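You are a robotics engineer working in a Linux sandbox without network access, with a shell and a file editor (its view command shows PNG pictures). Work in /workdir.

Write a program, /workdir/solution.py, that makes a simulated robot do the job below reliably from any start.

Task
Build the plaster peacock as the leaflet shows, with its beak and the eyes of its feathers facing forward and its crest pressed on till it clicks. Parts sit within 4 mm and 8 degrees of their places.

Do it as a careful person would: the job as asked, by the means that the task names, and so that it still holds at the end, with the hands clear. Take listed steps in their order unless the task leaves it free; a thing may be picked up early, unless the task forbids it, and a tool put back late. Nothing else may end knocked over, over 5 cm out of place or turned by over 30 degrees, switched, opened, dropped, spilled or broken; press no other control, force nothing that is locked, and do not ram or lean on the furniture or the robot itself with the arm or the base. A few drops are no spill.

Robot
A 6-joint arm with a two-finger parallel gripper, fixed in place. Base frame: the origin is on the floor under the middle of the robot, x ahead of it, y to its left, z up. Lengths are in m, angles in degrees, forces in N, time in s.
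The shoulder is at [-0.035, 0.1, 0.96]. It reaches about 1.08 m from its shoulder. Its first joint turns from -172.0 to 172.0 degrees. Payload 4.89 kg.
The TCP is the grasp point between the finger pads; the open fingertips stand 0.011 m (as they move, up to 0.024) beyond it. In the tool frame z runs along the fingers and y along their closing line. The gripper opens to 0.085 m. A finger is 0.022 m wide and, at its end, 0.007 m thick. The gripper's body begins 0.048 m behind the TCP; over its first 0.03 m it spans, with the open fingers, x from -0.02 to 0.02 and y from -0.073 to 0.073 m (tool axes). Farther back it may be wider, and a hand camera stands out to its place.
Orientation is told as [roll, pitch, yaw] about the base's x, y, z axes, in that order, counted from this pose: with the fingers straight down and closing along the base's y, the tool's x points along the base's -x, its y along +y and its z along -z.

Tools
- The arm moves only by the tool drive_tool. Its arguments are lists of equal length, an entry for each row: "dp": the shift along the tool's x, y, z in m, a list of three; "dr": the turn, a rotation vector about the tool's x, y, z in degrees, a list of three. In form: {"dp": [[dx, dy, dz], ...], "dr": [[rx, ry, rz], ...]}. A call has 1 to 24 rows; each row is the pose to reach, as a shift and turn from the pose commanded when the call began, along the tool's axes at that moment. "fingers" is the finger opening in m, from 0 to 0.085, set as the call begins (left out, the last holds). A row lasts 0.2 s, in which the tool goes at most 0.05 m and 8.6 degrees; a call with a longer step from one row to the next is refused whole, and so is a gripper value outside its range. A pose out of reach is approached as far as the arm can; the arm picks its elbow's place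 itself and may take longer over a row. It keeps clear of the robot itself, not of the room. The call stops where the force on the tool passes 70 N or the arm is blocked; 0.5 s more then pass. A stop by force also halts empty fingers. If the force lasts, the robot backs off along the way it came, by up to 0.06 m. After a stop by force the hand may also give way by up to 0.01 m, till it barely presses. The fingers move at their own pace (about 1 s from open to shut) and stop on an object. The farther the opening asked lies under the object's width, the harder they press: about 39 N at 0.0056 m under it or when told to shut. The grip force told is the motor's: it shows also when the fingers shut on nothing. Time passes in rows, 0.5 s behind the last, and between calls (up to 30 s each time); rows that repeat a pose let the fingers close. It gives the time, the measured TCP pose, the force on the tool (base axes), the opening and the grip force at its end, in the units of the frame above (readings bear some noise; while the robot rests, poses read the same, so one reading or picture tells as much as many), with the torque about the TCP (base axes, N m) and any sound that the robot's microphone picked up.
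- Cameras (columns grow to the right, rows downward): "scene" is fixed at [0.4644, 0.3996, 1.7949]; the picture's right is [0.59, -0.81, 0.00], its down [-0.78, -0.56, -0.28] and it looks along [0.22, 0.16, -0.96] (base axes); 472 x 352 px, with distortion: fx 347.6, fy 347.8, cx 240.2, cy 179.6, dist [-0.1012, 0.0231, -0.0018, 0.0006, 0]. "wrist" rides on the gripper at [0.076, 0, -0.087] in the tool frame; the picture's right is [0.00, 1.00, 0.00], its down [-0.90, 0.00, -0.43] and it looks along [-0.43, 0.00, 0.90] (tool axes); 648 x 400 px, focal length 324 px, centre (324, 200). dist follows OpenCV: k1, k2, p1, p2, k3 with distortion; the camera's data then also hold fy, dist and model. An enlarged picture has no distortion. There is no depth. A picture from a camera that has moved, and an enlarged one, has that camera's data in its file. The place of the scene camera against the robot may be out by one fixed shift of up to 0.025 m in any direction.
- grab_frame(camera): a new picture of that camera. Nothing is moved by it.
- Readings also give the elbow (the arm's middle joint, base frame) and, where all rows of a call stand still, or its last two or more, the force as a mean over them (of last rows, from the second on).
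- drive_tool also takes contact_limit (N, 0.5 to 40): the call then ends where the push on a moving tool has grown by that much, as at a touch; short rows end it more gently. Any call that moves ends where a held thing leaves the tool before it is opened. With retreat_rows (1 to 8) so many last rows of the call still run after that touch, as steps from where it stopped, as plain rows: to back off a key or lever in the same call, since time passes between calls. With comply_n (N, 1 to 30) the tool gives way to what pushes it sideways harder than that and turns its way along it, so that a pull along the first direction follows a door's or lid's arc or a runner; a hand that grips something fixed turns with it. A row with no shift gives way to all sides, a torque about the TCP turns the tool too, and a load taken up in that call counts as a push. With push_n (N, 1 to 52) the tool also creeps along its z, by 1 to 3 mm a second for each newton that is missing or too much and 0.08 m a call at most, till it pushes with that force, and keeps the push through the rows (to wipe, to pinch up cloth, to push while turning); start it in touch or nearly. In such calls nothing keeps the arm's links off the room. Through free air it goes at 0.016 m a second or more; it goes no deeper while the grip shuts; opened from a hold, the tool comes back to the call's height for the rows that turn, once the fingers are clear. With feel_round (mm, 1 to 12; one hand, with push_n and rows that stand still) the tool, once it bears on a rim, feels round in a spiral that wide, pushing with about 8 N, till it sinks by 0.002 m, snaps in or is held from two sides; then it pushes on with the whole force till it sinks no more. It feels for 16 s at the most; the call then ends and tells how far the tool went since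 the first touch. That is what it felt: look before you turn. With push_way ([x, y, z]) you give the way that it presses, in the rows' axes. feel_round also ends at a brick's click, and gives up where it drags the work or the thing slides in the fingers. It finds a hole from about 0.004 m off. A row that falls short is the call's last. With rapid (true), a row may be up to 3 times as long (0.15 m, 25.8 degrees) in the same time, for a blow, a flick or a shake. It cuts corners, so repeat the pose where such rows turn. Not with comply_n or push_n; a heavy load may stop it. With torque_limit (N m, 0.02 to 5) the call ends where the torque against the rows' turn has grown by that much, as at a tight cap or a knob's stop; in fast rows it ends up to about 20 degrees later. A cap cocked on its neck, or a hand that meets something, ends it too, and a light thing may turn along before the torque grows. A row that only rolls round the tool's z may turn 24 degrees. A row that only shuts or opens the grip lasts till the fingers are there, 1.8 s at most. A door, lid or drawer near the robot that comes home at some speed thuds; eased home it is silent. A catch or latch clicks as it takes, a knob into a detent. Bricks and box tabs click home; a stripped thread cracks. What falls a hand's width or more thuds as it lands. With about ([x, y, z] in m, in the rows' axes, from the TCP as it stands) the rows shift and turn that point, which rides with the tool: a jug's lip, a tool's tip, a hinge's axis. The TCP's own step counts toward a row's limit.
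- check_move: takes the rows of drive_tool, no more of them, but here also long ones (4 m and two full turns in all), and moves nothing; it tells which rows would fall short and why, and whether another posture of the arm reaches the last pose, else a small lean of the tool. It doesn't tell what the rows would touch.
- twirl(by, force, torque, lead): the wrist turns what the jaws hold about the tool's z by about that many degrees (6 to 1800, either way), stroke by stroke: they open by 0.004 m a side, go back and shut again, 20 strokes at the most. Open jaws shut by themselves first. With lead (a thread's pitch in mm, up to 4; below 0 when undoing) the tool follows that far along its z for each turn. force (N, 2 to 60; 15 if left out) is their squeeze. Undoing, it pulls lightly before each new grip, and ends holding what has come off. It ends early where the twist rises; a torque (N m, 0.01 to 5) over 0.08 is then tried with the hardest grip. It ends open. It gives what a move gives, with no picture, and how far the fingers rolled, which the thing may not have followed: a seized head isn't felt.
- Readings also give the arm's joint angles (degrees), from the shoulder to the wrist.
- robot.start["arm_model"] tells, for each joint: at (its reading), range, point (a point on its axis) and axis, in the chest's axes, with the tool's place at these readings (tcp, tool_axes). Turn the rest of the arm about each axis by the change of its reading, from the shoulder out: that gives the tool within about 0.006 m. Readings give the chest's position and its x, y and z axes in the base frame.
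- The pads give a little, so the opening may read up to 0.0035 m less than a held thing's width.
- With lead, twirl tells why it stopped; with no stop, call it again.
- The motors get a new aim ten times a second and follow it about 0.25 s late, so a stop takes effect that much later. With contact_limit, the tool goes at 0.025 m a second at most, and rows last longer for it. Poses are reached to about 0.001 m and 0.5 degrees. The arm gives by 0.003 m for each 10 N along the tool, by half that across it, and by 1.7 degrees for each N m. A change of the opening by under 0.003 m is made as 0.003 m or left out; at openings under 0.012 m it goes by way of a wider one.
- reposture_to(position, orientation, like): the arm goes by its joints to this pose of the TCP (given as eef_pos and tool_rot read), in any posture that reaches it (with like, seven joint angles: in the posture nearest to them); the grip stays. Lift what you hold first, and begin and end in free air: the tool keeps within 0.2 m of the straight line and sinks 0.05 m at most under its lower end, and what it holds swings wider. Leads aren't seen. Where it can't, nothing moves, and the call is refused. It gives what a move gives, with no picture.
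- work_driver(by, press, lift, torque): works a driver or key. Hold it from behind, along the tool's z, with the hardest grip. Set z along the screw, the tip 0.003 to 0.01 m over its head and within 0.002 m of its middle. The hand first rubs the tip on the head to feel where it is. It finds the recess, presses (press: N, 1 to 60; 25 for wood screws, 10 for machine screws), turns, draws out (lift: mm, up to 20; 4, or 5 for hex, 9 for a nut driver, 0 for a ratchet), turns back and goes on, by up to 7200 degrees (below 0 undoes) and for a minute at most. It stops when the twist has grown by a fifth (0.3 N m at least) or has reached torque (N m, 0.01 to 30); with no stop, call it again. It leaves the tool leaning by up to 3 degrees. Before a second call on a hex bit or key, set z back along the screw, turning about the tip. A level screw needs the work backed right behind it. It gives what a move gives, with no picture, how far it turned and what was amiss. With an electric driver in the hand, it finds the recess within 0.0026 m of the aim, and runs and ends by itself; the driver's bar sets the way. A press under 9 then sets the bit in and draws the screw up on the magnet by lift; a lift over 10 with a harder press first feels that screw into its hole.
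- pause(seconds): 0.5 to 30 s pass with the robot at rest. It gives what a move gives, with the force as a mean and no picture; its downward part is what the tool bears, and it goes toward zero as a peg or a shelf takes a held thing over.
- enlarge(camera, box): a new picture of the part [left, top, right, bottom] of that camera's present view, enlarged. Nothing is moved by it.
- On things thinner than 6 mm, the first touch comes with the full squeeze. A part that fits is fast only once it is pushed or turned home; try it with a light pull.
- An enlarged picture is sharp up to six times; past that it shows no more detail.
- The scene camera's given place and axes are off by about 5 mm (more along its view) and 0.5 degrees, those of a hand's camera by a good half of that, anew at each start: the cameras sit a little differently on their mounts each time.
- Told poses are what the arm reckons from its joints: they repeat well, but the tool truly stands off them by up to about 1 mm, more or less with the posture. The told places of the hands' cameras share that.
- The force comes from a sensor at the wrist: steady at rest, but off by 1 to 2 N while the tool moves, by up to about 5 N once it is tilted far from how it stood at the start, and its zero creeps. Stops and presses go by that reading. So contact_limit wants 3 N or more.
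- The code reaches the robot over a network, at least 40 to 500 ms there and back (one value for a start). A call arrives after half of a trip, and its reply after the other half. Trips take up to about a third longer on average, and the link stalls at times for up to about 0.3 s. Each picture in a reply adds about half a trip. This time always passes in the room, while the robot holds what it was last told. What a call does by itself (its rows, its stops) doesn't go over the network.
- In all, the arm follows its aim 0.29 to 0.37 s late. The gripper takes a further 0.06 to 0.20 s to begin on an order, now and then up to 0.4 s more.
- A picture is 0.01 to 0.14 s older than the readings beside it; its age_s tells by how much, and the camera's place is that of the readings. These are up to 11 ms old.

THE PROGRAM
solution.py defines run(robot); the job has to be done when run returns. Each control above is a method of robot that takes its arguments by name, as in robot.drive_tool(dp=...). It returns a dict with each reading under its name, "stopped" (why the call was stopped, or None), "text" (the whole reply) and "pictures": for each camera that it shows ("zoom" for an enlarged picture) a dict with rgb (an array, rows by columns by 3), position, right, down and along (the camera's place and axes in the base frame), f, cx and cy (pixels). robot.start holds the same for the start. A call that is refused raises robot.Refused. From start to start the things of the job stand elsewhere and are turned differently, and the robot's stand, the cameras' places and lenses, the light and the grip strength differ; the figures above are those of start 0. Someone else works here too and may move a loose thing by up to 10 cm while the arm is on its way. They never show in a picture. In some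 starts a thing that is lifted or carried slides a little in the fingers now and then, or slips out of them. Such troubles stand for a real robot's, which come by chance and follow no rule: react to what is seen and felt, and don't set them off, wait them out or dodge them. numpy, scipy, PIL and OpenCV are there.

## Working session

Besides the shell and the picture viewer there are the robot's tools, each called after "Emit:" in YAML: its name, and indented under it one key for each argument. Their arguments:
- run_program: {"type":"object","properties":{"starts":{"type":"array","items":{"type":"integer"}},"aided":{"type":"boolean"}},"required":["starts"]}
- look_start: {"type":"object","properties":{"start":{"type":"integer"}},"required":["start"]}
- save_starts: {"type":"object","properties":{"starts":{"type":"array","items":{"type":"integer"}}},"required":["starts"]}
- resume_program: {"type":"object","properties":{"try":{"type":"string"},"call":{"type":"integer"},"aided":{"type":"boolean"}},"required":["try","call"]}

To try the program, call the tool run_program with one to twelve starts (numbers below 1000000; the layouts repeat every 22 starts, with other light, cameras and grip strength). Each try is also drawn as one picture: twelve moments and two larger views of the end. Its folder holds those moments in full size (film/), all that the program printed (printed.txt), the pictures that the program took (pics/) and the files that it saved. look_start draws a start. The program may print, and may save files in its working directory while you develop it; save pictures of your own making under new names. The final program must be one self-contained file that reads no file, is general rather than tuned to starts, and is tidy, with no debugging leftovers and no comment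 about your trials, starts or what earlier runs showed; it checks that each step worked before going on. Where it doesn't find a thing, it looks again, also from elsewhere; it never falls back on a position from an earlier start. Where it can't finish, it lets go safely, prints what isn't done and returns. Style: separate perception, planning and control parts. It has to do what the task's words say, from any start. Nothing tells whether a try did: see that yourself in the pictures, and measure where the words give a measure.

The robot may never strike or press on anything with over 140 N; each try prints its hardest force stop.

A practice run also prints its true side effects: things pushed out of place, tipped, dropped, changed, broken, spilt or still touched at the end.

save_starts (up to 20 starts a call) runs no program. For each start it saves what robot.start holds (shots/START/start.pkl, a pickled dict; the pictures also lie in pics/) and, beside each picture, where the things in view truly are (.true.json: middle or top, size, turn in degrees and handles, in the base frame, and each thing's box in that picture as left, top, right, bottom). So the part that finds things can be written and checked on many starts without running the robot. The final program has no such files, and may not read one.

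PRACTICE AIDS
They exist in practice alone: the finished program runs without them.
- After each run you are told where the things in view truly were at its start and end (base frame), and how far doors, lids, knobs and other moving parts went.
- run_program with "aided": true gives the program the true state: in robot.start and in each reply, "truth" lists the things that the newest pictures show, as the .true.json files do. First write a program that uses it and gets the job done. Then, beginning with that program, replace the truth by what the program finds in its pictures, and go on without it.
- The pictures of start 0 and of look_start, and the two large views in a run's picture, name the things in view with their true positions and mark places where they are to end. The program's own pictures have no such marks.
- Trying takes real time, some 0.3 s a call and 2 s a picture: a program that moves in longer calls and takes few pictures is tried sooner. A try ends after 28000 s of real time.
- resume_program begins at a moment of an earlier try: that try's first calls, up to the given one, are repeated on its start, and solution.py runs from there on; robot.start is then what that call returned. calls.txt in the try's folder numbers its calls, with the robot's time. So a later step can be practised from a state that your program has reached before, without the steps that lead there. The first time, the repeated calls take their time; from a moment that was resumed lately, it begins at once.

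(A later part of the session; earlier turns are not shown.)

```bash
cd /workdir; cat src/d2_grips.py src/e_control.py src/f_rig.py
```

```text
# ============================================================================
# Planning: grips, and how to bring a part to its seat
# ============================================================================

STAND_OFF = 55 * MM
HOVER = 25 * MM


class Grip:
    """The tool's pose in a thing's frame, the thing's width between the pads, and where they touch it (tool frame)."""

    def __init__(self, kind, tool, width, touch, cost):
        self.kind, self.tool, self.width, self.touch, self.cost = kind, tool, width, touch, cost
        self.opening = min(width + 22 * MM, WIDEST)

    def with_tool(self, tool):
        return Grip(self.kind, tool, self.width, self.touch, self.cost)

    def shows_peg(self):
        """Whether the camera can see the end of the thing's peg, if it has one."""
        camera = (self.tool @ CAMERA)[:3, 3]
        to_peg = unit(camera * (1, 1, 0)) * 5.5 * MM + UP * 3 * MM - camera
        depth = min(piece.ray_depths(camera, unit(to_peg)[None])[0] for piece in self.kind.pieces)
        in_view = unit(to_peg) @ (self.tool @ CAMERA)[:3, 2] > 0.92
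        return not self.kind.pegged or (in_view and depth > np.linalg.norm(to_peg) - 6 * MM)

    def poses(self, pose, way_out):
        """Tool poses at a thing: gripping it, backed off from it, and drawing it out."""
        tool = pose @ self.tool
        return [tool, rigid(position=way_out) @ tool, tool @ shift(z=-STAND_OFF),
                rigid(position=way_out / 2) @ tool, tool @ shift(z=-STAND_OFF / 2)]

    def clearances(self, room, poses):
        yield room.round_hand(poses[0], self.width)
        for tool in poses:
            yield room.round_hand(tool, self.opening)


@functools.lru_cache(maxsize=None)
def grips_of(kind):
    """All grips in which the pads close squarely on a pinch and nothing else of the hand touches."""
    grips = []
    for pinch, side in itertools.product(kind.pinches, (1, -1)):
        line = side * np.array(pinch.line, float)
        down = unit(line * line[2] - UP)
        base = rigid(np.c_[np.cross(line, down), line, down], np.array(pinch.middle) * MM)
        for angle, (rank, (x, z)) in itertools.product(range(-180, 180, 10), enumerate(pinch.spots)):
            tool = base @ turn("y", angle) @ shift(-x * MM, 0, -z * MM)
            local = moved(inverse(tool), kind.skin)
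            between_pads = local[(abs(local[:, 0]) < 11 * MM) & (abs(local[:, 2] - 4 * MM) < 19 * MM), 1]
            width, offset = np.ptp(between_pads), (between_pads.max() + between_pads.min()) / 2
            cost = pinch.cost + 0.1 * rank + 0.6 * min(abs(angle) / 45, 2) ** 2
            grip = Grip(kind, tool @ shift(y=offset), width, shift(x * MM, 0, z * MM), cost)
            local = local - (0, offset, 0)
            passing = np.vstack([local + UP * back for back in (0, 0.02, 0.04)])
            if (abs(offset) < 2 * MM and width < WIDEST - 10 * MM
                    and box_distances(local, hand_boxes(round(width, 3))[:, 2:]).min() > 1.5 * MM
                    and box_distances(passing, hand_boxes(round(grip.opening, 3))).min() > 4 * MM):
                grips.append(grip)
    return sorted(grips, key=lambda grip: grip.cost)


class Stop:
    """A pose in which a thing rests, on the table or in a seat."""

    def __init__(self, pose, seat=None, cost=0.0):
        self.pose, self.seat, self.cost = pose, seat, cost
        self.way_out = pose[:3, 2] * (seat.depth + HOVER) if seat else UP * 1.5 * HOVER


def berth_merit(room, grip, pose, way_out, least, slack=0.0):
    """How well the arm can grip a thing at a pose and draw it out; None if it keeps less than `least` off things."""
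    downward = -pose[2, :3] @ grip.tool[:3, 2]
    if downward < 0.4 or room.over_table(pose @ grip.tool, grip.width) < least:
        return None
    poses = grip.poses(pose, way_out)
    postures = list(itertools.takewhile(lambda joints: joints is not None, (joints_for(p, slack) for p in poses)))
    if len(postures) < len(poses) or np.ptp(postures, axis=0).max() > 60:
        return None
    free = AMPLE
    for clearance in itertools.chain(grip.clearances(room, poses), map(room.round_arm, poses[:3], postures)):
        free = min(free, clearance)
        if free < least:
            return None
    return min(free / (12 * MM), 1) + min(np.min(postures, axis=0)[2], 36) / 40 + downward


Pick = namedtuple("Pick", "detours merit grip pose")
Slide = namedtuple("Slide", "grip poses blockers")


class Transfer:
    """Ways to bring a thing to one of the seats, if need be by putting it down and gripping it anew.

    Without seats the goal is any rest that keeps away from the things in `keep_free`.
    """

    def __init__(self, world, thing, seats=(), keep_free=()):
        self.world, self.thing, self.keep_free = world, thing, list(keep_free)
        self.room, self.berths = Room(world.without(thing), world.level), {}
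        self.later_room = Room(world.without(thing) + self.keep_free, world.level)
        self.goals = [Stop(seat.pose, seat) for seat in seats] or self.rests

    def berth(self, grip, stop, taking=False):
        """The merit of a grip at a stop and the thing's pose there, or None."""
        if stop.seat and not taking and (not grip.shows_peg or (stop.seat.host.kind is PLINTH and grip.cost > 1.9)):
            return None
        if (grip, stop) not in self.berths:
            least, slack = (4 * MM, 0) if grip in grips_of(grip.kind) else (2 * MM, 3)
            room = self.room if taking or stop.seat else self.later_room
            merits = [(berth_merit(room, grip, pose, stop.way_out, least, slack), pose)
                      for pose in grip.kind.spun(stop.pose)]
            self.berths[grip, stop] = max(((merit - stop.cost, pose) for merit, pose in merits if merit is not None),
                                          key=lambda berth: berth[0], default=None)
        return self.berths[grip, stop]

    def rests(self):
        """Where the thing can be put down for a while."""
        kind, world = self.thing.kind, self.world
        if kind.name == "feather":
            return [Stop(seat.pose, seat) for seat in world.block_seats() if world.vacant(seat.pose, self.thing)]
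        rests = kind.rests if self.thing.pose[2, 2] < 0.7 else kind.rests[:1]
        return [Stop(standing(x, y, world.level, yaw) @ rest, cost=cost + (rest is not rests[0]))
                for x, y, cost in free_spots(world, self.thing, self.keep_free) for rest in rests
                for yaw in range(0, 30 if kind.turned and rest is rests[0] else 360, 30)]

    def stages(self):
        """The goals, then the rests that are one grip away from these, and so on."""
        stops = self.goals
        for _ in range(2):
            yield stops
            onward = (grip for grip in grips_of(self.thing.kind) if any(self.berth(grip, stop) for stop in stops))
            onward = list(itertools.islice(onward, 12 if stops is self.goals and self.thing.pose[2, 2] > 0.7 else None))
            stops = [rest for rest in self.rests if any(self.berth(grip, rest) for grip in onward)]
        yield stops

    def best(self, offers):
        """From (merit, grip) pairs the best that leads on: how many rests it needs, its merit, grip and stop."""
        for detours, stops in enumerate(self.stages()):
            options = []
            for merit, grip in sorted(offers, key=lambda offer: -offer[0]):
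                berths = [(berth, stop) for stop in stops if (berth := self.berth(grip, stop))]
                if berths:
                    (there, pose), stop = max(berths, key=lambda pair: pair[0][0])
                    options.append((detours, merit + there, grip, Stop(pose, stop.seat)))
                if len(options) == 8:
                    break
            if options:
                return max(options, key=lambda option: option[1])
        return None

    def pick(self, avoid=()):
        """The best way from where the thing lies: rests needed, merit, grip, and the thing's pose for that grip."""
        here = Stop(self.thing.pose, self.thing.seat)
        offers = [(berth[0] - grip.cost - sum(grip is bad for bad in avoid), grip) for grip in grips_of(self.thing.kind)
                  if (berth := self.berth(grip, here, taking=True))]
        best = self.best(offers)
        return best and Pick(*best[:3], self.berth(best[2], here, taking=True)[1])

    def drop(self, grip):
        """The stop to bring the thing to in the grip that it has; any rest where none leads on."""
        best = self.best([(0, grip)]) or Transfer(self.world, self.thing, (), self.keep_free).best([(0, grip)])
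        return best and best[3]


def blockers_of(world, thing, seats, keep_free):
    """The loose parts without any one of which the thing could be brought to one of the seats."""
    blockers = []
    for other in world.without(thing):
        if other.kind.pinches and other.kind is not PLINTH and not world.built_in(other):
            emptier = copy.copy(world)
            emptier.things = world.without(other)
            blockers += [other] if Transfer(emptier, thing, seats, keep_free).pick() else []
    return blockers


def stranded_parts(world):
    """The small parts that can be taken up now, but not once the steps before theirs are done."""
    site, built, stranded = world.one_of(PLINTH).pose, [], []
    for step, part in finished_layout():
        thing = next(iter(world.spares(step)), None)
        if thing and thing.kind.name != "feather" and not thing.seat:
            gone = {other.kind for other in built}
            room = Room([other for other in world.without(thing) if other.kind not in gone] + built, world.level)
            if not any(berth_merit(room, grip, pose, UP * HOVER, 7 * MM, -3) is not None
                       for grip in grips_of(thing.kind) for pose in thing.kind.spun(thing.pose)):
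                stranded += [thing] if Transfer(world, thing, (), peacock_at(site)).pick() else []
        built.append(Thing(part.kind, site @ part.pose))
    return stranded


def free_spots(world, thing, keep_free, count=3):
    """Roomy places on the table within easy reach: x, y and a cost."""
    room = world.table.room(world.without(thing) + keep_free)
    places = world.table.places().reshape(-1, 2)
    reach = np.linalg.norm(places - SHOULDER[:2], axis=1)
    costs = (12 * np.maximum(0.11 - room.ravel(), 0) + 8 * np.maximum(abs(reach - 0.66) - 0.14, 0)
             + 0.5 * np.linalg.norm(places - thing.middle[:2], axis=1))
    costs[room.ravel() < thing.kind.radius + 10 * MM] = np.inf
    spots = []
    while len(spots) < count and np.isfinite(costs.min()):
        spots.append((*places[costs.argmin()], costs.min()))
        costs[np.linalg.norm(places - spots[-1][:2], axis=1) < 0.12] = np.inf
    return spots


# ============================================================================
# Planning: where the plinth has to stand for the arm to reach all its seats
# ============================================================================

def finished_layout():
    """All parts with their poses on the plinth, in the order of the steps."""
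    poses, layout = {PLINTH: np.eye(4)}, []
    for step in STEPS:
        for place in step.places:
            poses[step.kind] = poses[step.host] @ place
            layout.append((step, Thing(step.kind, poses[step.kind])))
    return layout


def peacock_at(site):
    """The plinth and all its parts, as they would stand at a site."""
    return [Thing(PLINTH, site)] + [Thing(part.kind, site @ part.pose) for _, part in finished_layout()]


@functools.lru_cache(maxsize=None)
def seat_grips(index):
    """Good grips for a part of the finished layout that keep the hand off the earlier parts, with the part's pose."""
    layout = finished_layout()
    step, part = layout[index]
    earlier = [other for at, (its, other) in enumerate(layout) if at < index or (at > index and its is step)]
    room, found = Room(earlier + [Thing(PLINTH, np.eye(4))], 0.0), []
    for grip, pose in itertools.product(grips_of(step.kind), step.kind.spun(part.pose)[::2]):
        poses = grip.poses(pose, pose[:3, 2] * (step.depth + HOVER))
        if grip.cost < 0.45 and grip.shows_peg and poses[0][2, 2] < -0.4 and all(
                clearance > 5 * MM for clearance in grip.clearances(room, poses)):
            found.append((grip, pose))
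    return found[:24]


class Site:
    """Tells whether the rest of the peacock can be built with the plinth at a pose, and how to slide it there."""

    STRIDE, SWING, SPAN = 15 * MM, 10, 16

    def __init__(self, world, ignored=()):
        self.world, self.plinth = world, world.one_of(PLINTH)
        self.loose = [thing for thing in world.without(self.plinth, *ignored) if not world.built_in(thing)]
        self.tasks = []
        for index, (step, _) in enumerate(finished_layout()):
            if world.open_places(step):
                gone = {part.kind for _, part in finished_layout()[:index + 1]}
                gone -= {step.kind} if len(world.open_places(step)) > 1 else set()
                around = [thing for thing in self.loose if thing.kind not in gone]
                self.tasks.append((index, step, Room(around, world.level)))

    def serves(self, site, least, slack):
        for task in list(self.tasks):
            index, step, room = task
            options = [(grip, site @ pose) for grip, pose in seat_grips(index)]
            pose = options[0][1]
            way_out = pose[:3, 2] * (step.depth + HOVER)
            if (all(berth_merit(room, grip, at, way_out, least, slack) is None for grip, at in options) or
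                    min(room.round_thing(step.kind, at) for at in (pose, rigid(position=way_out) @ pose)) < least):
                self.tasks.sort(key=lambda other: other is not task)
                return False
        return True

    def slide(self, least, slack, longest):
        """The grip and the plinth's poses on the shortest slide to a place that serves, or None."""
        table, start = self.world.table, self.plinth.pose
        if self.serves(start, least, slack):
            return None, [start]
        room, rim = table.room(self.loose), PLINTH.pieces[2].points
        rim = rim[rim[:, 2] == 0]

        def pose_of(state):
            return standing(*(start[:3, 3] + (state[0] * self.STRIDE, state[1] * self.STRIDE, 0)),
                            heading(start[:, 0]) + state[2] * self.SWING)

        def clearance(state):
            return table.look_up(room, moved(pose_of(state), rim)).min()

        shifts, swings = np.arange(-self.SPAN, self.SPAN + 1), np.arange(-18, 19)
        offsets = np.stack(np.meshgrid(shifts, shifts, indexing="ij"), -1)[:, :, None] * self.STRIDE
        free = np.stack([table.look_up(room, moved(pose_of((0, 0, swing)), rim)[:, :2] + offsets).min(-1)
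                         for swing in swings], -1)
        margin = min(9 * MM, clearance((0, 0, 0)) - MM)
        states = np.stack(np.meshgrid(shifts, shifts, swings, indexing="ij"), -1).reshape(-1, 3)
        lengths, parents = shortest_ways(free > margin, 1 + 60 * np.maximum(AMPLE - free, 0), len(states) // 2)
        around, built = Room(self.loose, self.world.level), self.world.riders(self.plinth)
        riders = [(thing.kind, inverse(start) @ thing.pose) for thing in built]
        grips = [grip for grip in grips_of(PLINTH)
                 if berth_merit(Room(built, self.world.level), grip, start, UP * MM, 4 * MM, 30) is not None]
        for node in np.argsort(lengths):
            if lengths[node] * self.STRIDE > longest or not grips:
                return None
            if node == len(states) // 2 or states[node, :2].sum() % 2 or free.flat[node] < 9 * MM:
                continue
            if self.serves(pose_of(states[node]), least, slack):
                way = [node]
                while parents[way[0]] >= 0:
                    way.insert(0, parents[way[0]])
                poses = [pose_of(state) for state in straightened(
                    states[way], lambda state: clearance(state) >= min(free.flat[way].min(), 15 * MM) - 0.5 * MM)]
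                if all(around.round_thing(kind, pose @ place) > 8 * MM for pose in poses for kind, place in riders):
                    grip = next((grip for grip in grips if can_slide(around, grip, poses)), None)
                    if grip:
                        return grip, poses
        return None


def shortest_ways(open_cells, weights, source):
    """Dijkstra's lengths and parents over the open cells of a grid."""
    numbers = np.arange(open_cells.size).reshape(open_cells.shape)
    padded = np.pad(np.where(open_cells, numbers, -1), 1, constant_values=-1)
    links = []
    for step in itertools.product((-1, 0, 1), repeat=3):
        others = np.roll(padded, step, (0, 1, 2))[1:-1, 1:-1, 1:-1]
        linked = open_cells & (others >= 0) & any(step)
        links.append((weights[linked] * np.linalg.norm(step), others[linked], numbers[linked]))
    costs, sources, targets = map(np.concatenate, zip(*links))
    return dijkstra(coo_matrix((costs, (sources, targets)), (numbers.size,) * 2).tocsr(),
                    indices=source, return_predecessors=True)


def straightened(way, allowed):
    """States half a cell apart along a way through a grid, with its corners cut where that is allowed."""
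    states, at = [way[0]], 0
    while at < len(way) - 1:
        for to in range(len(way) - 1, at, -1):
            line = np.linspace(way[at], way[to], 2 * abs(way[to] - way[at]).max() + 1)[1:]
            if to == at + 1 or all(map(allowed, line)):
                break
        states.extend(line)
        at = to
    return states


def can_slide(room, grip, poses):
    tools = [pose @ grip.tool for pose in poses]
    if any(berth_merit(room, grip, pose, UP * 5 * MM, 6 * MM) is None for pose in (poses[0], poses[-1])):
        return False
    postures = [joints_for(tool) for tool in tools]
    return (all(joints is not None for joints in postures) and abs(np.diff(postures, axis=0)).max() < 30
            and all(room.round_robot(joints, grip.width) > 5 * MM for joints in postures)
            and Room([], room.level).round_hand(tools[0], grip.opening) > 5 * MM)


def plan_slide(world):
    """The grip, the plinth's poses on its way, and the parts to clear away first; None if all can or must stay."""
    if Site(world).serves(world.one_of(PLINTH).pose, 6 * MM, 0):
        return None
    small = [thing for thing in world.things if thing.kind in (BODY, NECK, CREST) and not thing.seat]
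    for least, slack, longest in ((11 * MM, -6, 0.3), (8 * MM, -2, 0.7)):
        for count in range(len(small) + 1):
            for ignored in itertools.combinations(small, count):
                slide = Site(world, ignored).slide(least, slack, longest)
                if slide:
                    return Slide(*slide, list(ignored))
    return None


# ============================================================================
# Control: the arm, the fingers and the hand's camera
# ============================================================================

HOLDING = 4.0


class Arm:
    """Moves the tool. Rows are counted from the measured pose, so each call also takes up what the last one lacked."""

    def __init__(self, robot):
        self.robot, self.correction = robot, np.eye(4)
        self.note(robot.start)
        self.mount = inverse(self.pose) @ told_camera(robot.start["pictures"]["wrist"])

    def note(self, reply):
        axes = Rotation.from_euler("xyz", reply["tool_rot"], degrees=True).as_matrix() * (-1, 1, -1)
        self.pose, self.width = rigid(axes, reply["eef_pos"]), reply["gripper_width"]
        self.squeeze, self.text = reply["finger_force"], reply["text"]
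        self.force = np.array(reply.get("mean force", reply["force"]))
        return reply["stopped"]

    def follow(self, poses, **options):
        """Runs through the poses, a row for each; returns why it was stopped, or None."""
        for first in range(0, len(poses), 22):
            steps = np.array([untwist(inverse(self.pose) @ pose) for pose in poses[first:first + 22]])
            try:
                stopped = self.note(self.robot.drive_tool(dp=steps[:, :3].tolist(), dr=steps[:, 3:].tolist(), **options))
            except self.robot.Refused as refusal:
                raise Trouble(f"a move was refused: {refusal}") from refusal
            if stopped:
                return stopped
        return None

    def line(self, goal, stride=15 * MM, **options):
        far, angle = gap(self.pose, goal)
        count = int(max(far / stride, angle / 4)) + 1
        return self.follow([between(self.pose, goal, row / count) for row in range(1, count + 1)] + [goal], **options)

    def sweep(self, postures, **options):
        """Goes by the joints through the postures, halting at each."""
        for posture in postures:
            start = joints_for(self.pose, 30)
            if abs(posture - start).max() < 0.5:
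                continue
            rows = joint_rows(start, posture, 36 * MM)
            rows = [(start + rows[0]) / 2, *rows[:-1], posture - (rows[0] - start) / 3, posture, posture]
            stopped = self.follow([tool_at(joints) for joints in rows], **options)
            if stopped or gap(self.pose, tool_at(posture))[0] > 10 * MM:
                raise Trouble(f"the arm was held up: {stopped or 'it fell short'}")

    def fingers(self, opening):
        self.note(self.robot.drive_tool(dp=[[0, 0, 0]] * 2, dr=[[0, 0, 0]] * 2, fingers=opening))

    def picture(self, points=None, box=(0, 0, 648, 400)):
        """A picture of the hand's camera, enlarged to the points if some are given."""
        if points is not None:
            local = moved(inverse(self.pose @ self.mount @ self.correction), points)
            flat = np.clip((324, 200) + 324 * local[:, :2] / np.maximum(local[:, 2:], 0.02), 0, (648, 400))
            half = np.clip(((np.ptp(flat, axis=0) + 12) / (648, 400)).max(), 1 / 6, 1) * np.array([324, 200])
            middle = np.clip((flat.min(0) + flat.max(0)) / 2, half, (648, 400) - half)
            box = (*(middle - half), *(middle + half))
        data = self.robot.enlarge(camera="wrist", box=[int(round(edge)) for edge in box])["pictures"]["zoom"]
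        hand = Thing(hand_kind(round(self.width, 3)), self.pose)
        return Picture(data, self.pose @ self.mount, self.correction, hand)


class Rig:
    """The arm among the things, and the thing that it holds."""

    def __init__(self, robot):
        self.arm, self.world = Arm(robot), World()
        self.held = self.grip = None

    def track(self):
        """Moves the held thing along with the tool; it is given up for lost when the pads press on nothing."""
        if self.held and self.arm.squeeze < HOLDING:
            lost, self.held = self.held, None
            self.world.things.remove(lost)
            raise Trouble(f"the {lost} has slipped out of the fingers")
        if self.held:
            self.held.pose = self.arm.pose @ inverse(self.grip.tool)

    def go(self, tool, opening=None):
        """Travels to a pose on a free path; empty fingers may take a new opening on the way."""
        load = self.held and (self.held.kind, inverse(self.grip.tool))
        room = Room(self.world.without(self.held), self.world.level)
        postures = plan_path(room, self.arm.pose, tool, max(opening or 0, self.arm.width), load)
        if opening and abs(opening - self.arm.width) > 3 * MM:
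            self.arm.fingers(opening)
        try:
            self.arm.sweep(postures)
        finally:
            self.track()

    def nose(self, tool, stride, limit):
        """Goes straight to a pose; tells whether it touched something with `limit` newtons on the way."""
        touched = self.arm.line(tool, stride, contact_limit=limit)
        self.track()
        return bool(touched)

    def look(self, points=None):
        return self.arm.picture(points)

    def views(self, poses):
        """Goes to each of the poses that it can get to."""
        for pose in poses:
            try:
                self.go(pose, None if self.held else WIDEST)
            except NoWay:
                continue
            yield pose
```

```bash
cd /workdir; cat src/g_scout.py src/h_hands.py src/i_job.py
```

```text
# ============================================================================
# The job: looking for things
# ============================================================================

WANTED = {kind: len(step.places) for kind in (PINK, PURPLE, YELLOW, GREEN, BODY, NECK, CREST)
          for step in STEPS if step.kind is kind}
SURE, SEEN = 0.72, 0.45


class Scout:
    """Takes the hand's camera round and keeps the world up to date."""

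    def __init__(self, rig):
        self.rig, self.world, self.azimuth = rig, rig.world, 0.0

    def first_look(self, scene):
        """Finds the plinth, the table and the leaflet, beginning in the direction that the scene camera watches."""
        world = self.world
        world.level = SHOULDER[2] - 0.22
        middle = Picture(scene, told_camera(scene)).on_level(np.array(scene["rgb"].shape[1::-1]) / 2, world.level)
        plinth, pictures = self.search_plinth(heading(middle - SHOULDER))
        world.things, world.level = [plinth], plinth.pose[2, 3]
        self.azimuth = heading(plinth.middle - SHOULDER)
        leaflet = find_leaflet(world, pictures, map_table(world, pictures))
        if not leaflet:
            pictures += self.overview(self.azimuth + 8)
            leaflet = find_leaflet(world, pictures, map_table(world, pictures))
        world.things += [leaflet] if leaflet else []
        self.rig.arm.correction = calibrate(plinth, self.fan_pictures(5), world.things)
        world.level = plinth.pose[2, 3]

    def overview(self, azimuth):
        return [self.rig.look() for _ in self.rig.views(overviews(azimuth, self.world.level))]

    def search_plinth(self, azimuth):
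        for offset in (0, 10, 45, -45, 90, -90):
            pictures = self.overview(azimuth + offset)
            plinth = find_plinth(pictures)
            if plinth:
                return plinth, pictures
        raise Trouble("the plinth is not to be seen")

    def fan_pictures(self, count):
        fan = moved(self.world.one_of(PLINTH).pose, PLINTH.painted_centre)
        window = fan + box_corners([-0.05] * 3, [0.05] * 3)
        return [self.rig.look(window) for _ in itertools.islice(self.rig.views(calibration_views(fan)), count)]

    def refit(self, thing, pictures, reaches, spread):
        """Corrects the pose of something that stands on the table, if the pictures show it near there."""
        before = thing.pose
        thing.pose = thing.kind.laid(before, self.world.level) if before[2, 2] < 0.9 else standing(
            *before[:2, 3], self.world.level + thing.kind.foot, heading(before[:, 0]))
        match = on_table(thing, pictures, self.world.things, np.array(reaches) * MM, spread * MM)
        thing.pose, after = before, thing.pose
        if match.share > SEEN:
            self.world.put(thing, after)
        return match

    def locate_plinth(self):
        world, plinth = self.world, self.world.one_of(PLINTH)
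        if self.refit(plinth, self.fan_pictures(2), (14, 8, 5, 3, 1.5, 1), 15).share < 0.6:
            world.put(plinth, self.search_plinth(self.azimuth)[0].pose)
            if self.refit(plinth, self.fan_pictures(2), (10, 6, 3, 1.5, 1), 15).share < SEEN:
                raise Trouble("the plinth's place is unclear")

    def missing(self):
        return [kind for kind, count in WANTED.items() if len(self.world.all_of(kind)) < count]

    def survey(self):
        """Finds all loose parts anew, and the drying blocks under the feathers."""
        world, rig, pictures = self.world, self.rig, []
        poses = [*overviews(self.azimuth, world.level)][::-1] + [*close_views(self.azimuth, world.level)]
        for _ in rig.views(poses):
            pictures.append(rig.look())
            if len(pictures) == 1:
                world.things = [thing for thing in world.things if thing.kind not in WANTED or thing is rig.held
                                or world.built_in(thing)]
            for kind in self.missing():
                for point in sightings(pictures[-1], kind, world)[:4]:
                    thing = kind in self.missing() and self.examine(kind, point)
                    world.things += [thing] if thing else []
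            if len(pictures) >= 3 and not self.missing():
                break
        for block in world.all_of(BLOCK):
            if self.refit(block, pictures[:3], (8, 4, 3), 8).share < 0.55:
                world.things.remove(block)
        seat_in_blocks(world, pictures, rig.held)
        map_table(world, pictures)

    def examine(self, kind, point):
        """The thing of this kind that a closer picture shows round a point, or None."""
        closer = self.rig.look(point + box_corners([-kind.radius] * 3, [kind.radius] * 3))
        thing, score = recognise(kind, closer, point, self.world.level, self.world.things)
        return thing if score > SURE else None

    def glance(self, picture):
        """Looks for small parts that have been moved near the hand; tells whether there are any."""
        world, changed = self.world, False
        for thing in world.without(self.rig.held):
            if thing.kind in (BODY, NECK, CREST) and not thing.seat:
                for point in sightings(picture, thing.kind, world)[:2]:
                    found = (np.linalg.norm((point - self.rig.arm.pose[:3, 3])[:2]) < 0.2
                             and self.examine(thing.kind, point))
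                    if found and np.linalg.norm(found.middle - thing.middle) > 4 * MM:
                        print(f"The {thing} has been moved.")
                        thing.pose, changed = found.pose, True
                        break
        return changed

    def confirm(self, thing, picture):
        """Corrects the pose of a thing from a near picture, which has to show it about there."""
        if thing.seat:
            before = thing.pose
            match = fit_seated(thing, [picture], self.world.things, [(inverse(thing.home()) @ before)[2, 3]])
            thing.pose, after = before, thing.pose
            self.world.put(thing, after)
        elif thing.kind in WANTED:
            match = self.refit(thing, [picture], (6, 3, 1.5, 1, 0.6), 5)
        else:
            match = self.refit(thing, [picture], (4, 2, 1, 0.6), 2)
        if match.share < SEEN and match.expected > 30:
            raise Trouble(f"the {thing} is not where it was")

    def gauge(self, picture, firm=False):
        """Finds how the held thing sits between the pads."""
        rig, tool = self.rig, self.rig.arm.pose
        match = fit_held(rig.held, tool @ rig.grip.touch, picture, self.world.things, firm)
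        if match.share < SEEN:
            rig.track()
            raise Trouble(f"the {rig.held} is hard to make out in the fingers")
        rig.grip = rig.grip.with_tool(inverse(rig.held.pose) @ tool)

    def inspect(self):
        """Looks the build over. Parts that are gone are forgotten, and those that sit badly count as not done."""
        world, plinth = self.world, self.world.one_of(PLINTH)
        riders = world.riders(plinth)
        if not riders:
            return
        window = np.vstack([thing.window() for thing in riders] + [moved(plinth.pose, PLINTH.pieces[0].points)])
        pictures = [self.rig.look(window) for _ in itertools.islice(self.rig.views(inspection_views(plinth)), 2)]
        if not pictures or self.refit(plinth, pictures, (4, 2, 1, 1), 3).share < SEEN:
            raise Trouble("the plinth is not where it was")
        for thing in riders:
            if thing in world.things:
                self.judge(thing, pictures)

    def judge(self, thing, pictures):
        world, seat, tried = self.world, thing.seat, []
        yaws = {"feather": (0, 180), "body": (0, 180), "neck": (0, 90, 180, 270), "crest": (0,)}[thing.kind.name]
        for yaw in yaws:
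            thing.seat = Seat(seat.host, seat.place @ turn("z", yaw), seat.depth) if yaw else seat
            match = fit_seated(thing, pictures, world.things, np.linspace(0, seat.depth, 4)[:1 if yaw else 4])
            shown = np.mean([Patch(picture, thing.kind, thing.middle, world.without(thing)).agreement(thing.pose)
                             for picture in pictures])
            tried.append((match.share + shown - 0.05 * bool(yaw), match, thing.seat, thing.pose))
        _, match, thing.seat, thing.pose = max(tried, key=lambda result: result[0])
        off = np.linalg.norm(thing.middle - moved(thing.home(), thing.kind.centre))
        if match.share < SEEN:
            print(f"The {thing} is no longer in its seat.")
            world.things = world.without(thing, *world.riders(thing))
        elif thing.seat is not seat or off > 3.3 * MM or lean(thing.home()[:3, :3].T @ thing.pose[:3, 2]) > 6.5:
            print(f"The {thing} does not sit right.")
            thing.seat = Seat(seat.host, thing.seat.place.copy(), seat.depth)


# ============================================================================
# The job: handling things
# ============================================================================

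SQUEEZE = 3.3 * MM
NUDGES = [(0, 0), (0, 0), (1.3, 0), (-1.3, 0), (0, 1.3), (0, -1.3), (2.6, 0), (-2.6, 0), (0, 2.6), (0, -2.6)]


class Hands:
    """Takes things up, plugs them in, sets them down and slides the plinth."""

    def __init__(self, rig, scout):
        self.rig, self.arm, self.world, self.scout = rig, rig.arm, rig.world, scout
        self.failed_grips = []

    def hover_over(self, thing, grip):
        """Stands off from a thing and looks; tells whether all is still as planned."""
        before = thing.pose
        self.rig.go(thing.pose @ grip.tool @ shift(z=-STAND_OFF), grip.opening)
        picture = self.rig.look()
        if self.scout.glance(picture):
            return False
        if thing.seat and thing.seat.host.kind is BLOCK:
            self.scout.confirm(thing.seat.host, picture)
        self.scout.confirm(thing, picture if thing.kind is PLINTH else self.rig.look(thing.window()))
        return (np.linalg.norm(thing.middle - moved(before, thing.kind.centre)) < 4 * MM
                and gap(before, thing.pose)[1] < 5)

    def close_on(self, thing, grip):
        """Closes the fingers on a thing, gently enough for plaster."""
        arm, tool = self.arm, thing.pose @ grip.tool
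        arm.line(tool @ shift(z=-0.85 * STAND_OFF))
        reached = not self.rig.nose(tool, 5 * MM, 5)
        if reached:
            arm.line(tool)
            arm.fingers(grip.width - SQUEEZE)
            if arm.squeeze < 2 * HOLDING:
                arm.fingers(max(grip.width - SQUEEZE - 3 * MM, 0))
        if not reached or arm.squeeze < 2 * HOLDING or not -7 * MM < arm.width - grip.width < 2 * MM:
            self.failed_grips.append(grip)
            self.let_go(grip)
            raise Trouble(f"the fingers got no proper hold of the {thing}")

    def let_go(self, grip):
        self.arm.fingers(grip.opening)
        self.rig.held = None
        self.arm.line(self.arm.pose @ shift(z=-STAND_OFF), 8 * MM)

    def take(self, thing, seats, keep_free):
        """Picks a thing up in a grip that leads to one of the seats, or to a rest if none are given."""
        for _ in range(4):
            pick = Transfer(self.world, thing, seats, keep_free).pick(self.failed_grips)
            if not pick:
                raise NoWay(f"there is no way to take the {thing}")
            thing.pose = pick.pose
            if self.hover_over(thing, pick.grip):
                break
        else:
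            raise Trouble(f"the place of the {thing} is unclear")
        self.close_on(thing, pick.grip)
        rig, way_out = self.rig, Stop(thing.pose, thing.seat).way_out
        rig.held, rig.grip, thing.seat = thing, pick.grip, None
        lifted = rigid(position=way_out) @ self.arm.pose
        if rig.nose(lifted, 5 * MM, 8) and rig.nose(lifted, 3 * MM, 12):
            self.failed_grips.append(pick.grip)
            self.let_go(pick.grip)
            raise Trouble(f"the {thing} does not come free")
        self.scout.gauge(rig.look(thing.window()))

    def put(self, seats, keep_free):
        """Brings the held thing to one of the seats, or to a rest where it can be gripped anew."""
        rig, thing = self.rig, self.rig.held
        for _ in range(4):
            grip = rig.grip
            stop = Transfer(self.world, thing, seats, keep_free).drop(grip)
            if not stop:
                raise NoWay(f"there is no way to put the {thing} down")
            spin = stop.seat and inverse(stop.seat.pose) @ stop.pose
            rig.go(rigid(position=stop.way_out) @ stop.pose @ grip.tool)
            picture = rig.look()
            changed = self.scout.glance(picture)
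            self.scout.gauge(rig.look(thing.window()))
            if stop.seat:
                self.scout.confirm(stop.seat.host, picture)
            far, angle = gap(grip.tool, rig.grip.tool)
            if not changed and far < 5 * MM and angle < 5:
                break
        if stop.seat:
            self.plug(stop.seat, spin)
        else:
            self.set_down(stop.pose)

    def set_down(self, pose):
        rig, thing = self.rig, self.rig.held
        touched = rig.nose(shift(z=5 * MM) @ pose @ rig.grip.tool, 4 * MM, 3)
        if not touched and not rig.nose(shift(z=-8 * MM) @ pose @ rig.grip.tool, MM, 3):
            rig.nose(shift(z=HOVER) @ pose @ rig.grip.tool, 5 * MM, 8)
            raise Trouble(f"the {thing} did not meet the table")
        thing.pose = pose
        self.let_go(rig.grip)

    def plug(self, seat, spin):
        """Steers the held thing into a seat by eye and by touch, pushes it home and lets go."""
        rig, thing = self.rig, self.rig.held

        def tool_for(height, nudge=(0, 0)):
            return seat.pose @ spin @ shift(nudge[0] * MM, nudge[1] * MM, height) @ rig.grip.tool

        def height():
            return (inverse(seat.pose) @ thing.pose)[2, 3]

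        def aim(firm=False):
            mouth = moved(seat.pose, box_corners((-0.02, -0.02, seat.depth), (0.02, 0.02, seat.depth)))
            picture = rig.look(np.r_[thing.window(4 * MM), mouth])
            self.scout.gauge(picture, firm)
            self.scout.confirm(seat.host, picture)

        try:
            for attempt, nudge in enumerate(NUDGES):
                if attempt == 0:
                    rig.nose(tool_for(seat.depth + 7 * MM), 4 * MM, 4)
                    aim()
                rig.nose(tool_for(seat.depth + 3 * MM, nudge), 2 * MM, 4)
                rig.nose(tool_for(-6 * MM, nudge), 1.2 * MM, 5)
                if height() < 0.62 * seat.depth:
                    break
                if attempt == 0:
                    thing.pose = rigid(position=seat.pose[:3, 2] * (seat.depth - height())) @ thing.pose
                    aim(firm=True)
                rig.nose(rigid(position=seat.pose[:3, 2] * 4 * MM) @ self.arm.pose, 2 * MM, 8)
            else:
                raise Trouble(f"the {thing} does not find its seat")
            self.push_home(seat.pose[:3, 2], height)
        except Trouble:
            if rig.held:
                rig.nose(rigid(position=seat.pose[:3, 2] * (seat.depth + HOVER - height())) @ self.arm.pose, 4 * MM, 12)
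            raise
        thing.seat = seat
        self.let_go(rig.grip)
        self.scout.confirm(thing, rig.look(thing.window()))

    def push_home(self, axis, height):
        """Pushes the held thing to the bottom of its seat; the crest ever harder, till it clicks."""
        rig = self.rig
        if rig.held.kind is not CREST:
            rig.nose(rigid(position=-axis * (max(height(), 0) + 3 * MM)) @ self.arm.pose, 0.8 * MM, 8)
            return
        for force in (8, 12, 16, 22, 30):
            rig.nose(rigid(position=-axis * 14 * MM) @ self.arm.pose, 0.7 * MM, force)
            if "click" in self.arm.text:
                return
        raise Trouble("the crest did not click")

    def slide_plinth(self, grip, poses):
        """Slides the plinth over the table through the poses."""
        plinth = self.world.one_of(PLINTH)
        if not self.hover_over(plinth, grip):
            return
        self.close_on(plinth, grip)
        held_up = self.arm.follow([shift(z=MM) @ pose @ grip.tool for pose in poses + poses[-1:]], contact_limit=16)
        self.world.put(plinth, self.arm.pose @ inverse(grip.tool))
        self.let_go(grip)
        self.scout.locate_plinth()
        if held_up:
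            raise Trouble("the plinth did not slide freely")


# ============================================================================
# The job: the leaflet's steps
# ============================================================================

class Job:
    """Does what the state of the build calls for next; after any trouble it looks at everything anew."""

    MOST_ACTIONS, MOST_TROUBLES = 90, 14

    def __init__(self, robot):
        self.scene, self.rig = robot.start["pictures"]["scene"], Rig(robot)
        self.world, self.scout = self.rig.world, Scout(self.rig)
        self.hands = Hands(self.rig, self.scout)
        self.site_ready, self.clearing = False, None

    def build(self):
        """Tells whether the peacock stands finished and has been looked over."""
        troubles, informed = 0, False
        for _ in range(self.MOST_ACTIONS):
            try:
                if not informed:
                    self.take_stock()
                    informed = True
                if self.world.open_steps():
                    self.advance(self.world.open_steps()[0])
                    continue
                self.scout.inspect()
                if not self.world.open_steps():
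                    return True
                informed = not self.scout.missing()
            except Trouble as trouble:
                print(f"Trouble: {trouble}.")
                troubles, informed = troubles + 1, False
                if troubles > self.MOST_TROUBLES:
                    break
        return False

    def take_stock(self):
        if self.world.one_of(PLINTH):
            self.scout.locate_plinth()
            self.scout.inspect()
        else:
            self.scout.first_look(self.scene)
        self.scout.survey()
        self.site_ready = False

    def advance(self, step):
        """Does one thing toward a step."""
        world, held = self.world, self.rig.held
        seats = [Seat(world.one_of(step.host), place, step.depth) for place in world.open_places(step)]
        keep_free = peacock_at(world.one_of(PLINTH).pose)
        if held and (held.kind is not step.kind or self.clearing):
            self.hands.put((), self.clearing or keep_free)
            self.clearing = None
        elif held:
            self.hands.put([seat for seat in seats if world.vacant(seat.pose)], keep_free)
        elif not self.site_ready:
            self.prepare_site()
        else:
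            self.fetch(step, seats, keep_free)

    def prepare_site(self):
        """Slides the plinth to where the arm reaches all its seats, after clearing away what is in the way."""
        slide = plan_slide(self.world)
        stranded = not slide and stranded_parts(self.world)
        if stranded:
            self.clear_away(stranded, peacock_at(self.world.one_of(PLINTH).pose))
        elif not slide:
            self.site_ready = True
        elif slide.blockers:
            self.clear_away(slide.blockers, [Thing(PLINTH, pose) for pose in slide.poses] + peacock_at(slide.poses[-1]))
        else:
            self.hands.slide_plinth(slide.grip, slide.poses)

    def clear_away(self, blockers, keep_free):
        movable = [thing for thing in blockers if Transfer(self.world, thing, (), keep_free).pick()]
        self.hands.take((movable or blockers)[0], (), keep_free)
        self.clearing = keep_free

    def fetch(self, step, seats, keep_free):
        """Takes up the best part for a step, or else something that keeps the hand from it."""
        world, spares = self.world, self.world.spares(step)
        if not spares:
            raise Trouble(f"no {Thing(step.kind, None)} is to be seen")
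        for thing in spares:
            if world.riders(thing):
                return self.clear_away(world.riders(thing)[-1:], keep_free)
        choices = []
        for thing in spares:
            vacant = [seat for seat in seats if world.vacant(seat.pose, thing)]
            pick = Transfer(world, thing, vacant, keep_free).pick(self.hands.failed_grips)
            choices += [((-pick.detours, pick.merit), thing, vacant)] if pick else []
        if choices:
            _, thing, vacant = max(choices, key=lambda choice: choice[0])
            return self.hands.take(thing, vacant, keep_free)
        blockers = blockers_of(world, spares[0], seats, keep_free)
        if not blockers:
            raise NoWay(f"there is no way to bring the {spares[0]} to its place")
        return self.clear_away(blockers, keep_free + spares)

    def withdraw(self):
        """Puts down what is still held and takes the hand up and away."""
        if self.rig.held:
            try:
                self.hands.put((), [])
            except Trouble as trouble:
                print(f"Trouble: {trouble}.")
        next(self.rig.views(overviews(self.scout.azimuth, self.world.level)), None)


def run(robot):
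    job = Job(robot)
    done = job.build()
    try:
        job.withdraw()
    except Trouble as trouble:
        print(f"Trouble: {trouble}.")
    left = [str(Thing(step.kind, None)) for step in job.world.open_steps()]
    print("The peacock is built." if done else f"Not done: {', '.join(left) or 'the last check'}.")
```

```bash
cd /workdir; cat dev/debug.py dev/mk.py dev/show2.py dev/dry.py dev/t8.py dev/sub.py dev/t16.py dev/viz.py; ls runs/018_start0 runs/018_start0/pics | head -60
```

```text
import pickle as _pk,time as _tm,sys as _sys,traceback as _tb
np.set_printoptions(precision=1,suppress=True,linewidth=200)
SC=np.array([1e3]*3+[1]*3);LOG=[];RIGS=[];T0=_tm.time();REC=[];CALLS=[0]
def D(*a): print('%4.0f c%d'%(_tm.time()-T0,CALLS[0]),*a,file=open('debug.txt','a'))
def wrap(owner,name):
    def deco(f):
        old=getattr(owner,name) if owner else globals()[name]
        new=lambda *a,**k: f(old,*a,**k)
        setattr(owner,name,new) if owner else globals().__setitem__(name,new)
    return deco
def caller(n=3): return _sys._getframe(n).f_code.co_name
@wrap(Rig,'__init__')
def _(old,s,robot): old(s,robot);RIGS.append(s)
@wrap(Rig,'look')
def _(old,s,points=None):
    p=old(s,points);CALLS[0]+=1
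    LOG.append((caller(),cv2.imencode('.png',(p.rgb*255+.5).astype(np.uint8))[1],p.camera,p.f,p.centre,s.arm.pose,s.arm.width,[(str(t),t.pose) for t in s.world.things],p.told));p.index=len(LOG)-1
    return p
@wrap(Arm,'note')
def _(old,s,reply):
    CALLS[0]+=hasattr(s,'pose')
    extra=[l for l in reply['text'].split('\n') if l and not l.startswith(('clock','eef','tool','joint','elbow','chest','ft_','force','gripper','finger','mean force'))]
    extra=[l for l in extra if any(w in l.lower() for w in ('sound','click','thud','crack','left','short','hear','block'))]
    if extra: D('      SAYS',[l[:140] for l in extra])
    return old(s,reply)
@wrap(None,'recognise')
def _(old,kind,picture,point,level,others):
    t,sc=old(kind,picture,point,level,others);REC.append((picture.index,str(t),point,level,[(str(o),o.pose) for o in others]))
    if len(LOG)>40 or sc<SURE and sc>.55: D(f'  #{picture.index} recognise {t} {sc:.2f} at {t.middle*1e3} yaw {heading(t.pose[:,0]):.0f} up {t.pose[2,2]:.2f}')
    return t,sc
def fitlog(name,pics):
    @wrap(None,name)
    def _(old,t,*a,**k):
        p0=t.pose;m=old(t,*a,**k);pp=a[pics];pp=pp if isinstance(pp,list) else [pp]
        for p in pp: LOG[p.index]=LOG[p.index][:7]+([(str(o),o.pose) for o in RIGS[0].world.things],)+LOG[p.index][8:]
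        ref=t.home() if name=='fit_seated' else p0
        if caller() not in('refine','seat_in_blocks'): D(f'    #{[p.index for p in pp]} {name} {t} {m.share:.2f}/{m.expected}',untwist(inverse(ref)@t.pose)*SC)
        return m
fitlog('on_table',0);fitlog('fit_seated',0);fitlog('fit_held',1)
@wrap(Rig,'nose')
def _(old,s,tool,stride,limit):
    r=old(s,tool,stride,limit);f=_sys._getframe(2)
    if caller()=='push_home': f=f.f_back.f_back
    if 'seat' in f.f_locals and s.held:
        h=f.f_locals['seat'].pose@f.f_locals['spin'];D('    nose',limit,r,'off',untwist(inverse(h)@s.held.pose)*SC,'F',s.arm.force@h[:3,:3],'sq %.0f'%s.arm.squeeze)
    elif r: D('    nose',caller(),limit,'touched; short by',untwist(inverse(tool)@s.arm.pose)*SC,'F',s.arm.force)
    return r
@wrap(Hands,'close_on')
def _(old,s,t,g):
    try: old(s,t,g)
    finally: D('  close_on',t,'cost %.2f'%g.cost,'tool',untwist(g.tool@turn('x',180))*SC,'w %.1f/%.1f'%(s.arm.width*1e3,g.width*1e3),'sq %.0f'%s.arm.squeeze)
@wrap(Hands,'take')
def _(old,s,t,seats,k): D('TAKE',t,len(seats),t.middle*1e3);old(s,t,seats,k)
@wrap(Hands,'put')
def _(old,s,seats,k): D('PUT',s.rig.held,len(seats));old(s,seats,k)
@wrap(Hands,'slide_plinth')
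def _(old,s,g,poses): D('SLIDE',untwist(poses[0])*SC,untwist(poses[-1])*SC);old(s,g,poses)
@wrap(Job,'take_stock')
def _(old,s): D('STOCK');old(s);D('  missing',[k.paint for k in s.scout.missing()],'blocks',len(s.world.all_of(BLOCK)),'corr',untwist(s.rig.arm.correction)*SC)
@wrap(Trouble,'__init__')
def _(old,s,*a):
    old(s,*a)
    if caller()!='plan_path': D('TROUBLE',*a)
@wrap(None,'run')
def _(old,robot):
    try: old(robot)
    finally:
        w=RIGS[0].world;D('END')
        _pk.dump(LOG,open('log.pkl','wb'));_pk.dump((REC,[(str(t),t.pose) for t in w.things],w.level,np.packbits(w.table.usable),np.packbits(w.table.outline),RIGS[0].arm.correction),open('world.pkl','wb'))
Job.MOST_TROUBLES=3
import sys,glob
src=''.join(open(f).read() for f in sorted(glob.glob('/workdir/src/*.py'))+sys.argv[1:])
open('/workdir/solution.py','w').write(src)
exec(open('/workdir/dev/load.py').read());exec(open('/workdir/dev/draw.py').read())
ims=[]
for a in sys.argv[1:]:
    d,ii=a.split(':');log=pickle.load(open(glob.glob(f'runs/{d}*/log.pkl')[0] if '_' not in d else f'runs/{d}/log.pkl','rb'))
    for i in ii.split(','):
        raw=i.endswith('r');i=int(i.rstrip('r'))
        ims.append(draw(as_picture(log[i]),[] if raw else [Thing(kind_of(n),p) for n,p in log[i][7]],1,f'{d} {i} {log[i][0]}'))
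cv2.imwrite('m0.png',mont(ims,3 if len(ims)!=4 else 2))
exec(open('/workdir/dev/t8.py').read())
from multiprocessing import Pool
class FA:
    def __init__(s): s.pose=next(overviews(50,.74));s.width=WIDEST;s.squeeze=20;s.len=0
    def fingers(s,o): s.width=o
    def sweep(s,ps):
        for p in ps: s.pose=tool_at(p)
class FH:
    def __init__(s,rig,out): s.rig=rig;s.w=rig.world;s.failed_grips=[];s.out=out
    def take(s,t,seats,kf):
        p=Transfer(s.w,t,seats,kf).pick()
        if not p: raise NoWay('take '+str(t))
        t.pose=p.pose;r=s.rig;r.go(t.pose@p.grip.tool@shift(z=-STAND_OFF),p.grip.opening)
        r.arm.pose=rigid(position=Stop(t.pose,t.seat).way_out)@t.pose@p.grip.tool;r.held,r.grip,t.seat=t,p.grip,None;r.arm.width=p.grip.width;r.track()
        s.out.append(f'{str(t)[:2]}{p.grip.cost:.1f}')
    def put(s,seats,kf):
        r=s.rig;t=r.held;st=Transfer(s.w,t,seats,kf).drop(r.grip)
        if not st: raise NoWay('put '+str(t))
        r.go(rigid(position=st.way_out)@st.pose@r.grip.tool);t.pose=st.pose;t.seat=st.seat;r.held=None
        r.arm.pose=st.pose@r.grip.tool@shift(z=-STAND_OFF);r.arm.width=r.grip.opening
        if not st.seat or st.seat.host.kind is BLOCK: s.out.append('REST')
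    def slide_plinth(s,g,poses):
        r=s.rig;r.go(poses[0]@g.tool@shift(z=-STAND_OFF),g.opening);s.w.put(s.w.one_of(PLINTH),poses[-1]);r.arm.pose=poses[-1]@g.tool@shift(z=-STAND_OFF);s.out.append('SLIDE%.0f'%heading(poses[-1][:,0]))
def dry(w):
    out=[];j=Job.__new__(Job);j.rig=Rig.__new__(Rig);j.rig.arm=FA();j.rig.world=j.world=w;j.rig.held=j.rig.grip=None
    j.hands=FH(j.rig,out);j.site_ready=False;j.clearing=None;t0=time.process_time()
    try:
        for n in range(70):
            if not w.open_steps(): break
            j.advance(w.open_steps()[0])
        out.append('views %d'%len(list(j.rig.views(inspection_views(w.one_of(PLINTH))))) if not w.open_steps() else 'LOOP')
    except Trouble as e: out.append(f'FAIL {e}')
    return f'{time.process_time()-t0:.0f}s '+' '.join(out)
def one(s):
    log,REC,w=load(s)
    seat_in_blocks(w,[as_picture(l) for l in log if l[0]=='survey'])
    return f'{s} '+dry(w)
if __name__=='__main__' and 'dry' in sys.argv[0]:
  [grips_of(k) for k in (GREEN,YELLOW,PINK,PURPLE,BODY,NECK,CREST,PLINTH)];[len(seat_grips(i)) for i in range(10)]
  with Pool(2) as P:
    for r in P.imap(one,[int(a) for a in sys.argv[1:]] or range(22)): print(r,flush=True)
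exec(open('/workdir/dev/load.py').read());exec(open('/workdir/dev/draw.py').read())
def load(s):
    log=pickle.load(open(f'sv/{s}/log.pkl','rb'));REC,things,level,us,ol,corr=pickle.load(open(f'sv/{s}/world.pkl','rb'))
    w=World();w.things=[Thing(kind_of(n),p) for n,p in things];w.level=level
    sh=w.table.usable.shape
    w.table.usable=np.unpackbits(us)[:sh[0]*sh[1]].reshape(sh)>0;w.table.outline=np.unpackbits(ol)[:sh[0]*sh[1]].reshape(sh)>0
    for t in w.things:
        if t.kind.name=='feather': t.seat=block_seat(w,t)
    return log,REC,w
def sub(f,*pairs):
    s=open(f).read()
    for a,b in pairs:
        assert a in s,(f,a)
        s=s.replace(a,b)
    open(f,'w').write(s)
exec(open('/workdir/dev/t8.py').read())
C=[]
for s in range(22):
    REC,things,level,us,ol,corr=pickle.load(open(f'sv/{s}/world.pkl','rb'));C.append(np.r_[untwist(corr)*SC,level*1e3-740]);print(s,C[-1])
print(np.mean(C,0),np.std(C,0))
log,REC,w=load(3)
ims=[]
for s in (3,0,8,15,7,12):
    log,REC,w=load(s);p=as_picture(log[1]);im=draw(p,[],1,str(s))
    low,high=hand_boxes(.085)
    for b in (0,1):
        c=p.project(moved(p.hand[0].pose,box_corners(low[b],high[b])))
        for x,y in c: cv2.circle(im,(int(x),int(y)),2,(0,0,255),-1)
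    ims.append(cv2.resize(im[230:,100:560],None,fx=2,fy=2,interpolation=cv2.INTER_CUBIC))
cv2.imwrite('m0.png',mont(ims,2))
def overlay(pic,things,others=(),reach=.001,k=1):
    im=cv2.resize((pic.rgb[:,:,::-1]*255).astype(np.uint8),None,fx=k,fy=k,interpolation=cv2.INTER_CUBIC)
    for t in things:
        e=Edges(t,pic,list(things)+list(others),reach)
        for p,f,s in zip(e.pixels,e.found,e.seen):
            ok=s and np.linalg.norm(p-f)<np.hypot(1,.00045*e.scale)
            cv2.circle(im,tuple(((p*k-.5)*16).astype(int)),14,(0,255,0) if ok else (0,0,255),-1,cv2.LINE_AA,4)
    return im
runs/018_start0:
calls.txt
debug.txt
film
film.png
log.pkl
pics
printed.txt
solution.py
world.pkl

runs/018_start0/pics:
000_scene.json
000_scene.png
000_wrist.json
000_wrist.png
002_zoom.json
002_zoom.png
005_zoom.json
005_zoom.png
007_zoom.json
007_zoom.png
010_zoom.json
010_zoom.png
012_zoom.json
012_zoom.png
016_zoom.json
016_zoom.png
018_zoom.json
018_zoom.png
022_zoom.json
022_zoom.png
025_zoom.json
025_zoom.png
026_zoom.json
026_zoom.png
027_zoom.json
027_zoom.png
028_zoom.json
028_zoom.png
029_zoom.json
029_zoom.png
030_zoom.json
030_zoom.png
031_zoom.json
031_zoom.png
032_zoom.json
032_zoom.png
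033_zoom.json
033_zoom.png
036_zoom.json
036_zoom.png
037_zoom.json
037_zoom.png
038_zoom.json
038_zoom.png
041_zoom.json
041_zoom.png
047_zoom.json
047_zoom.png
```

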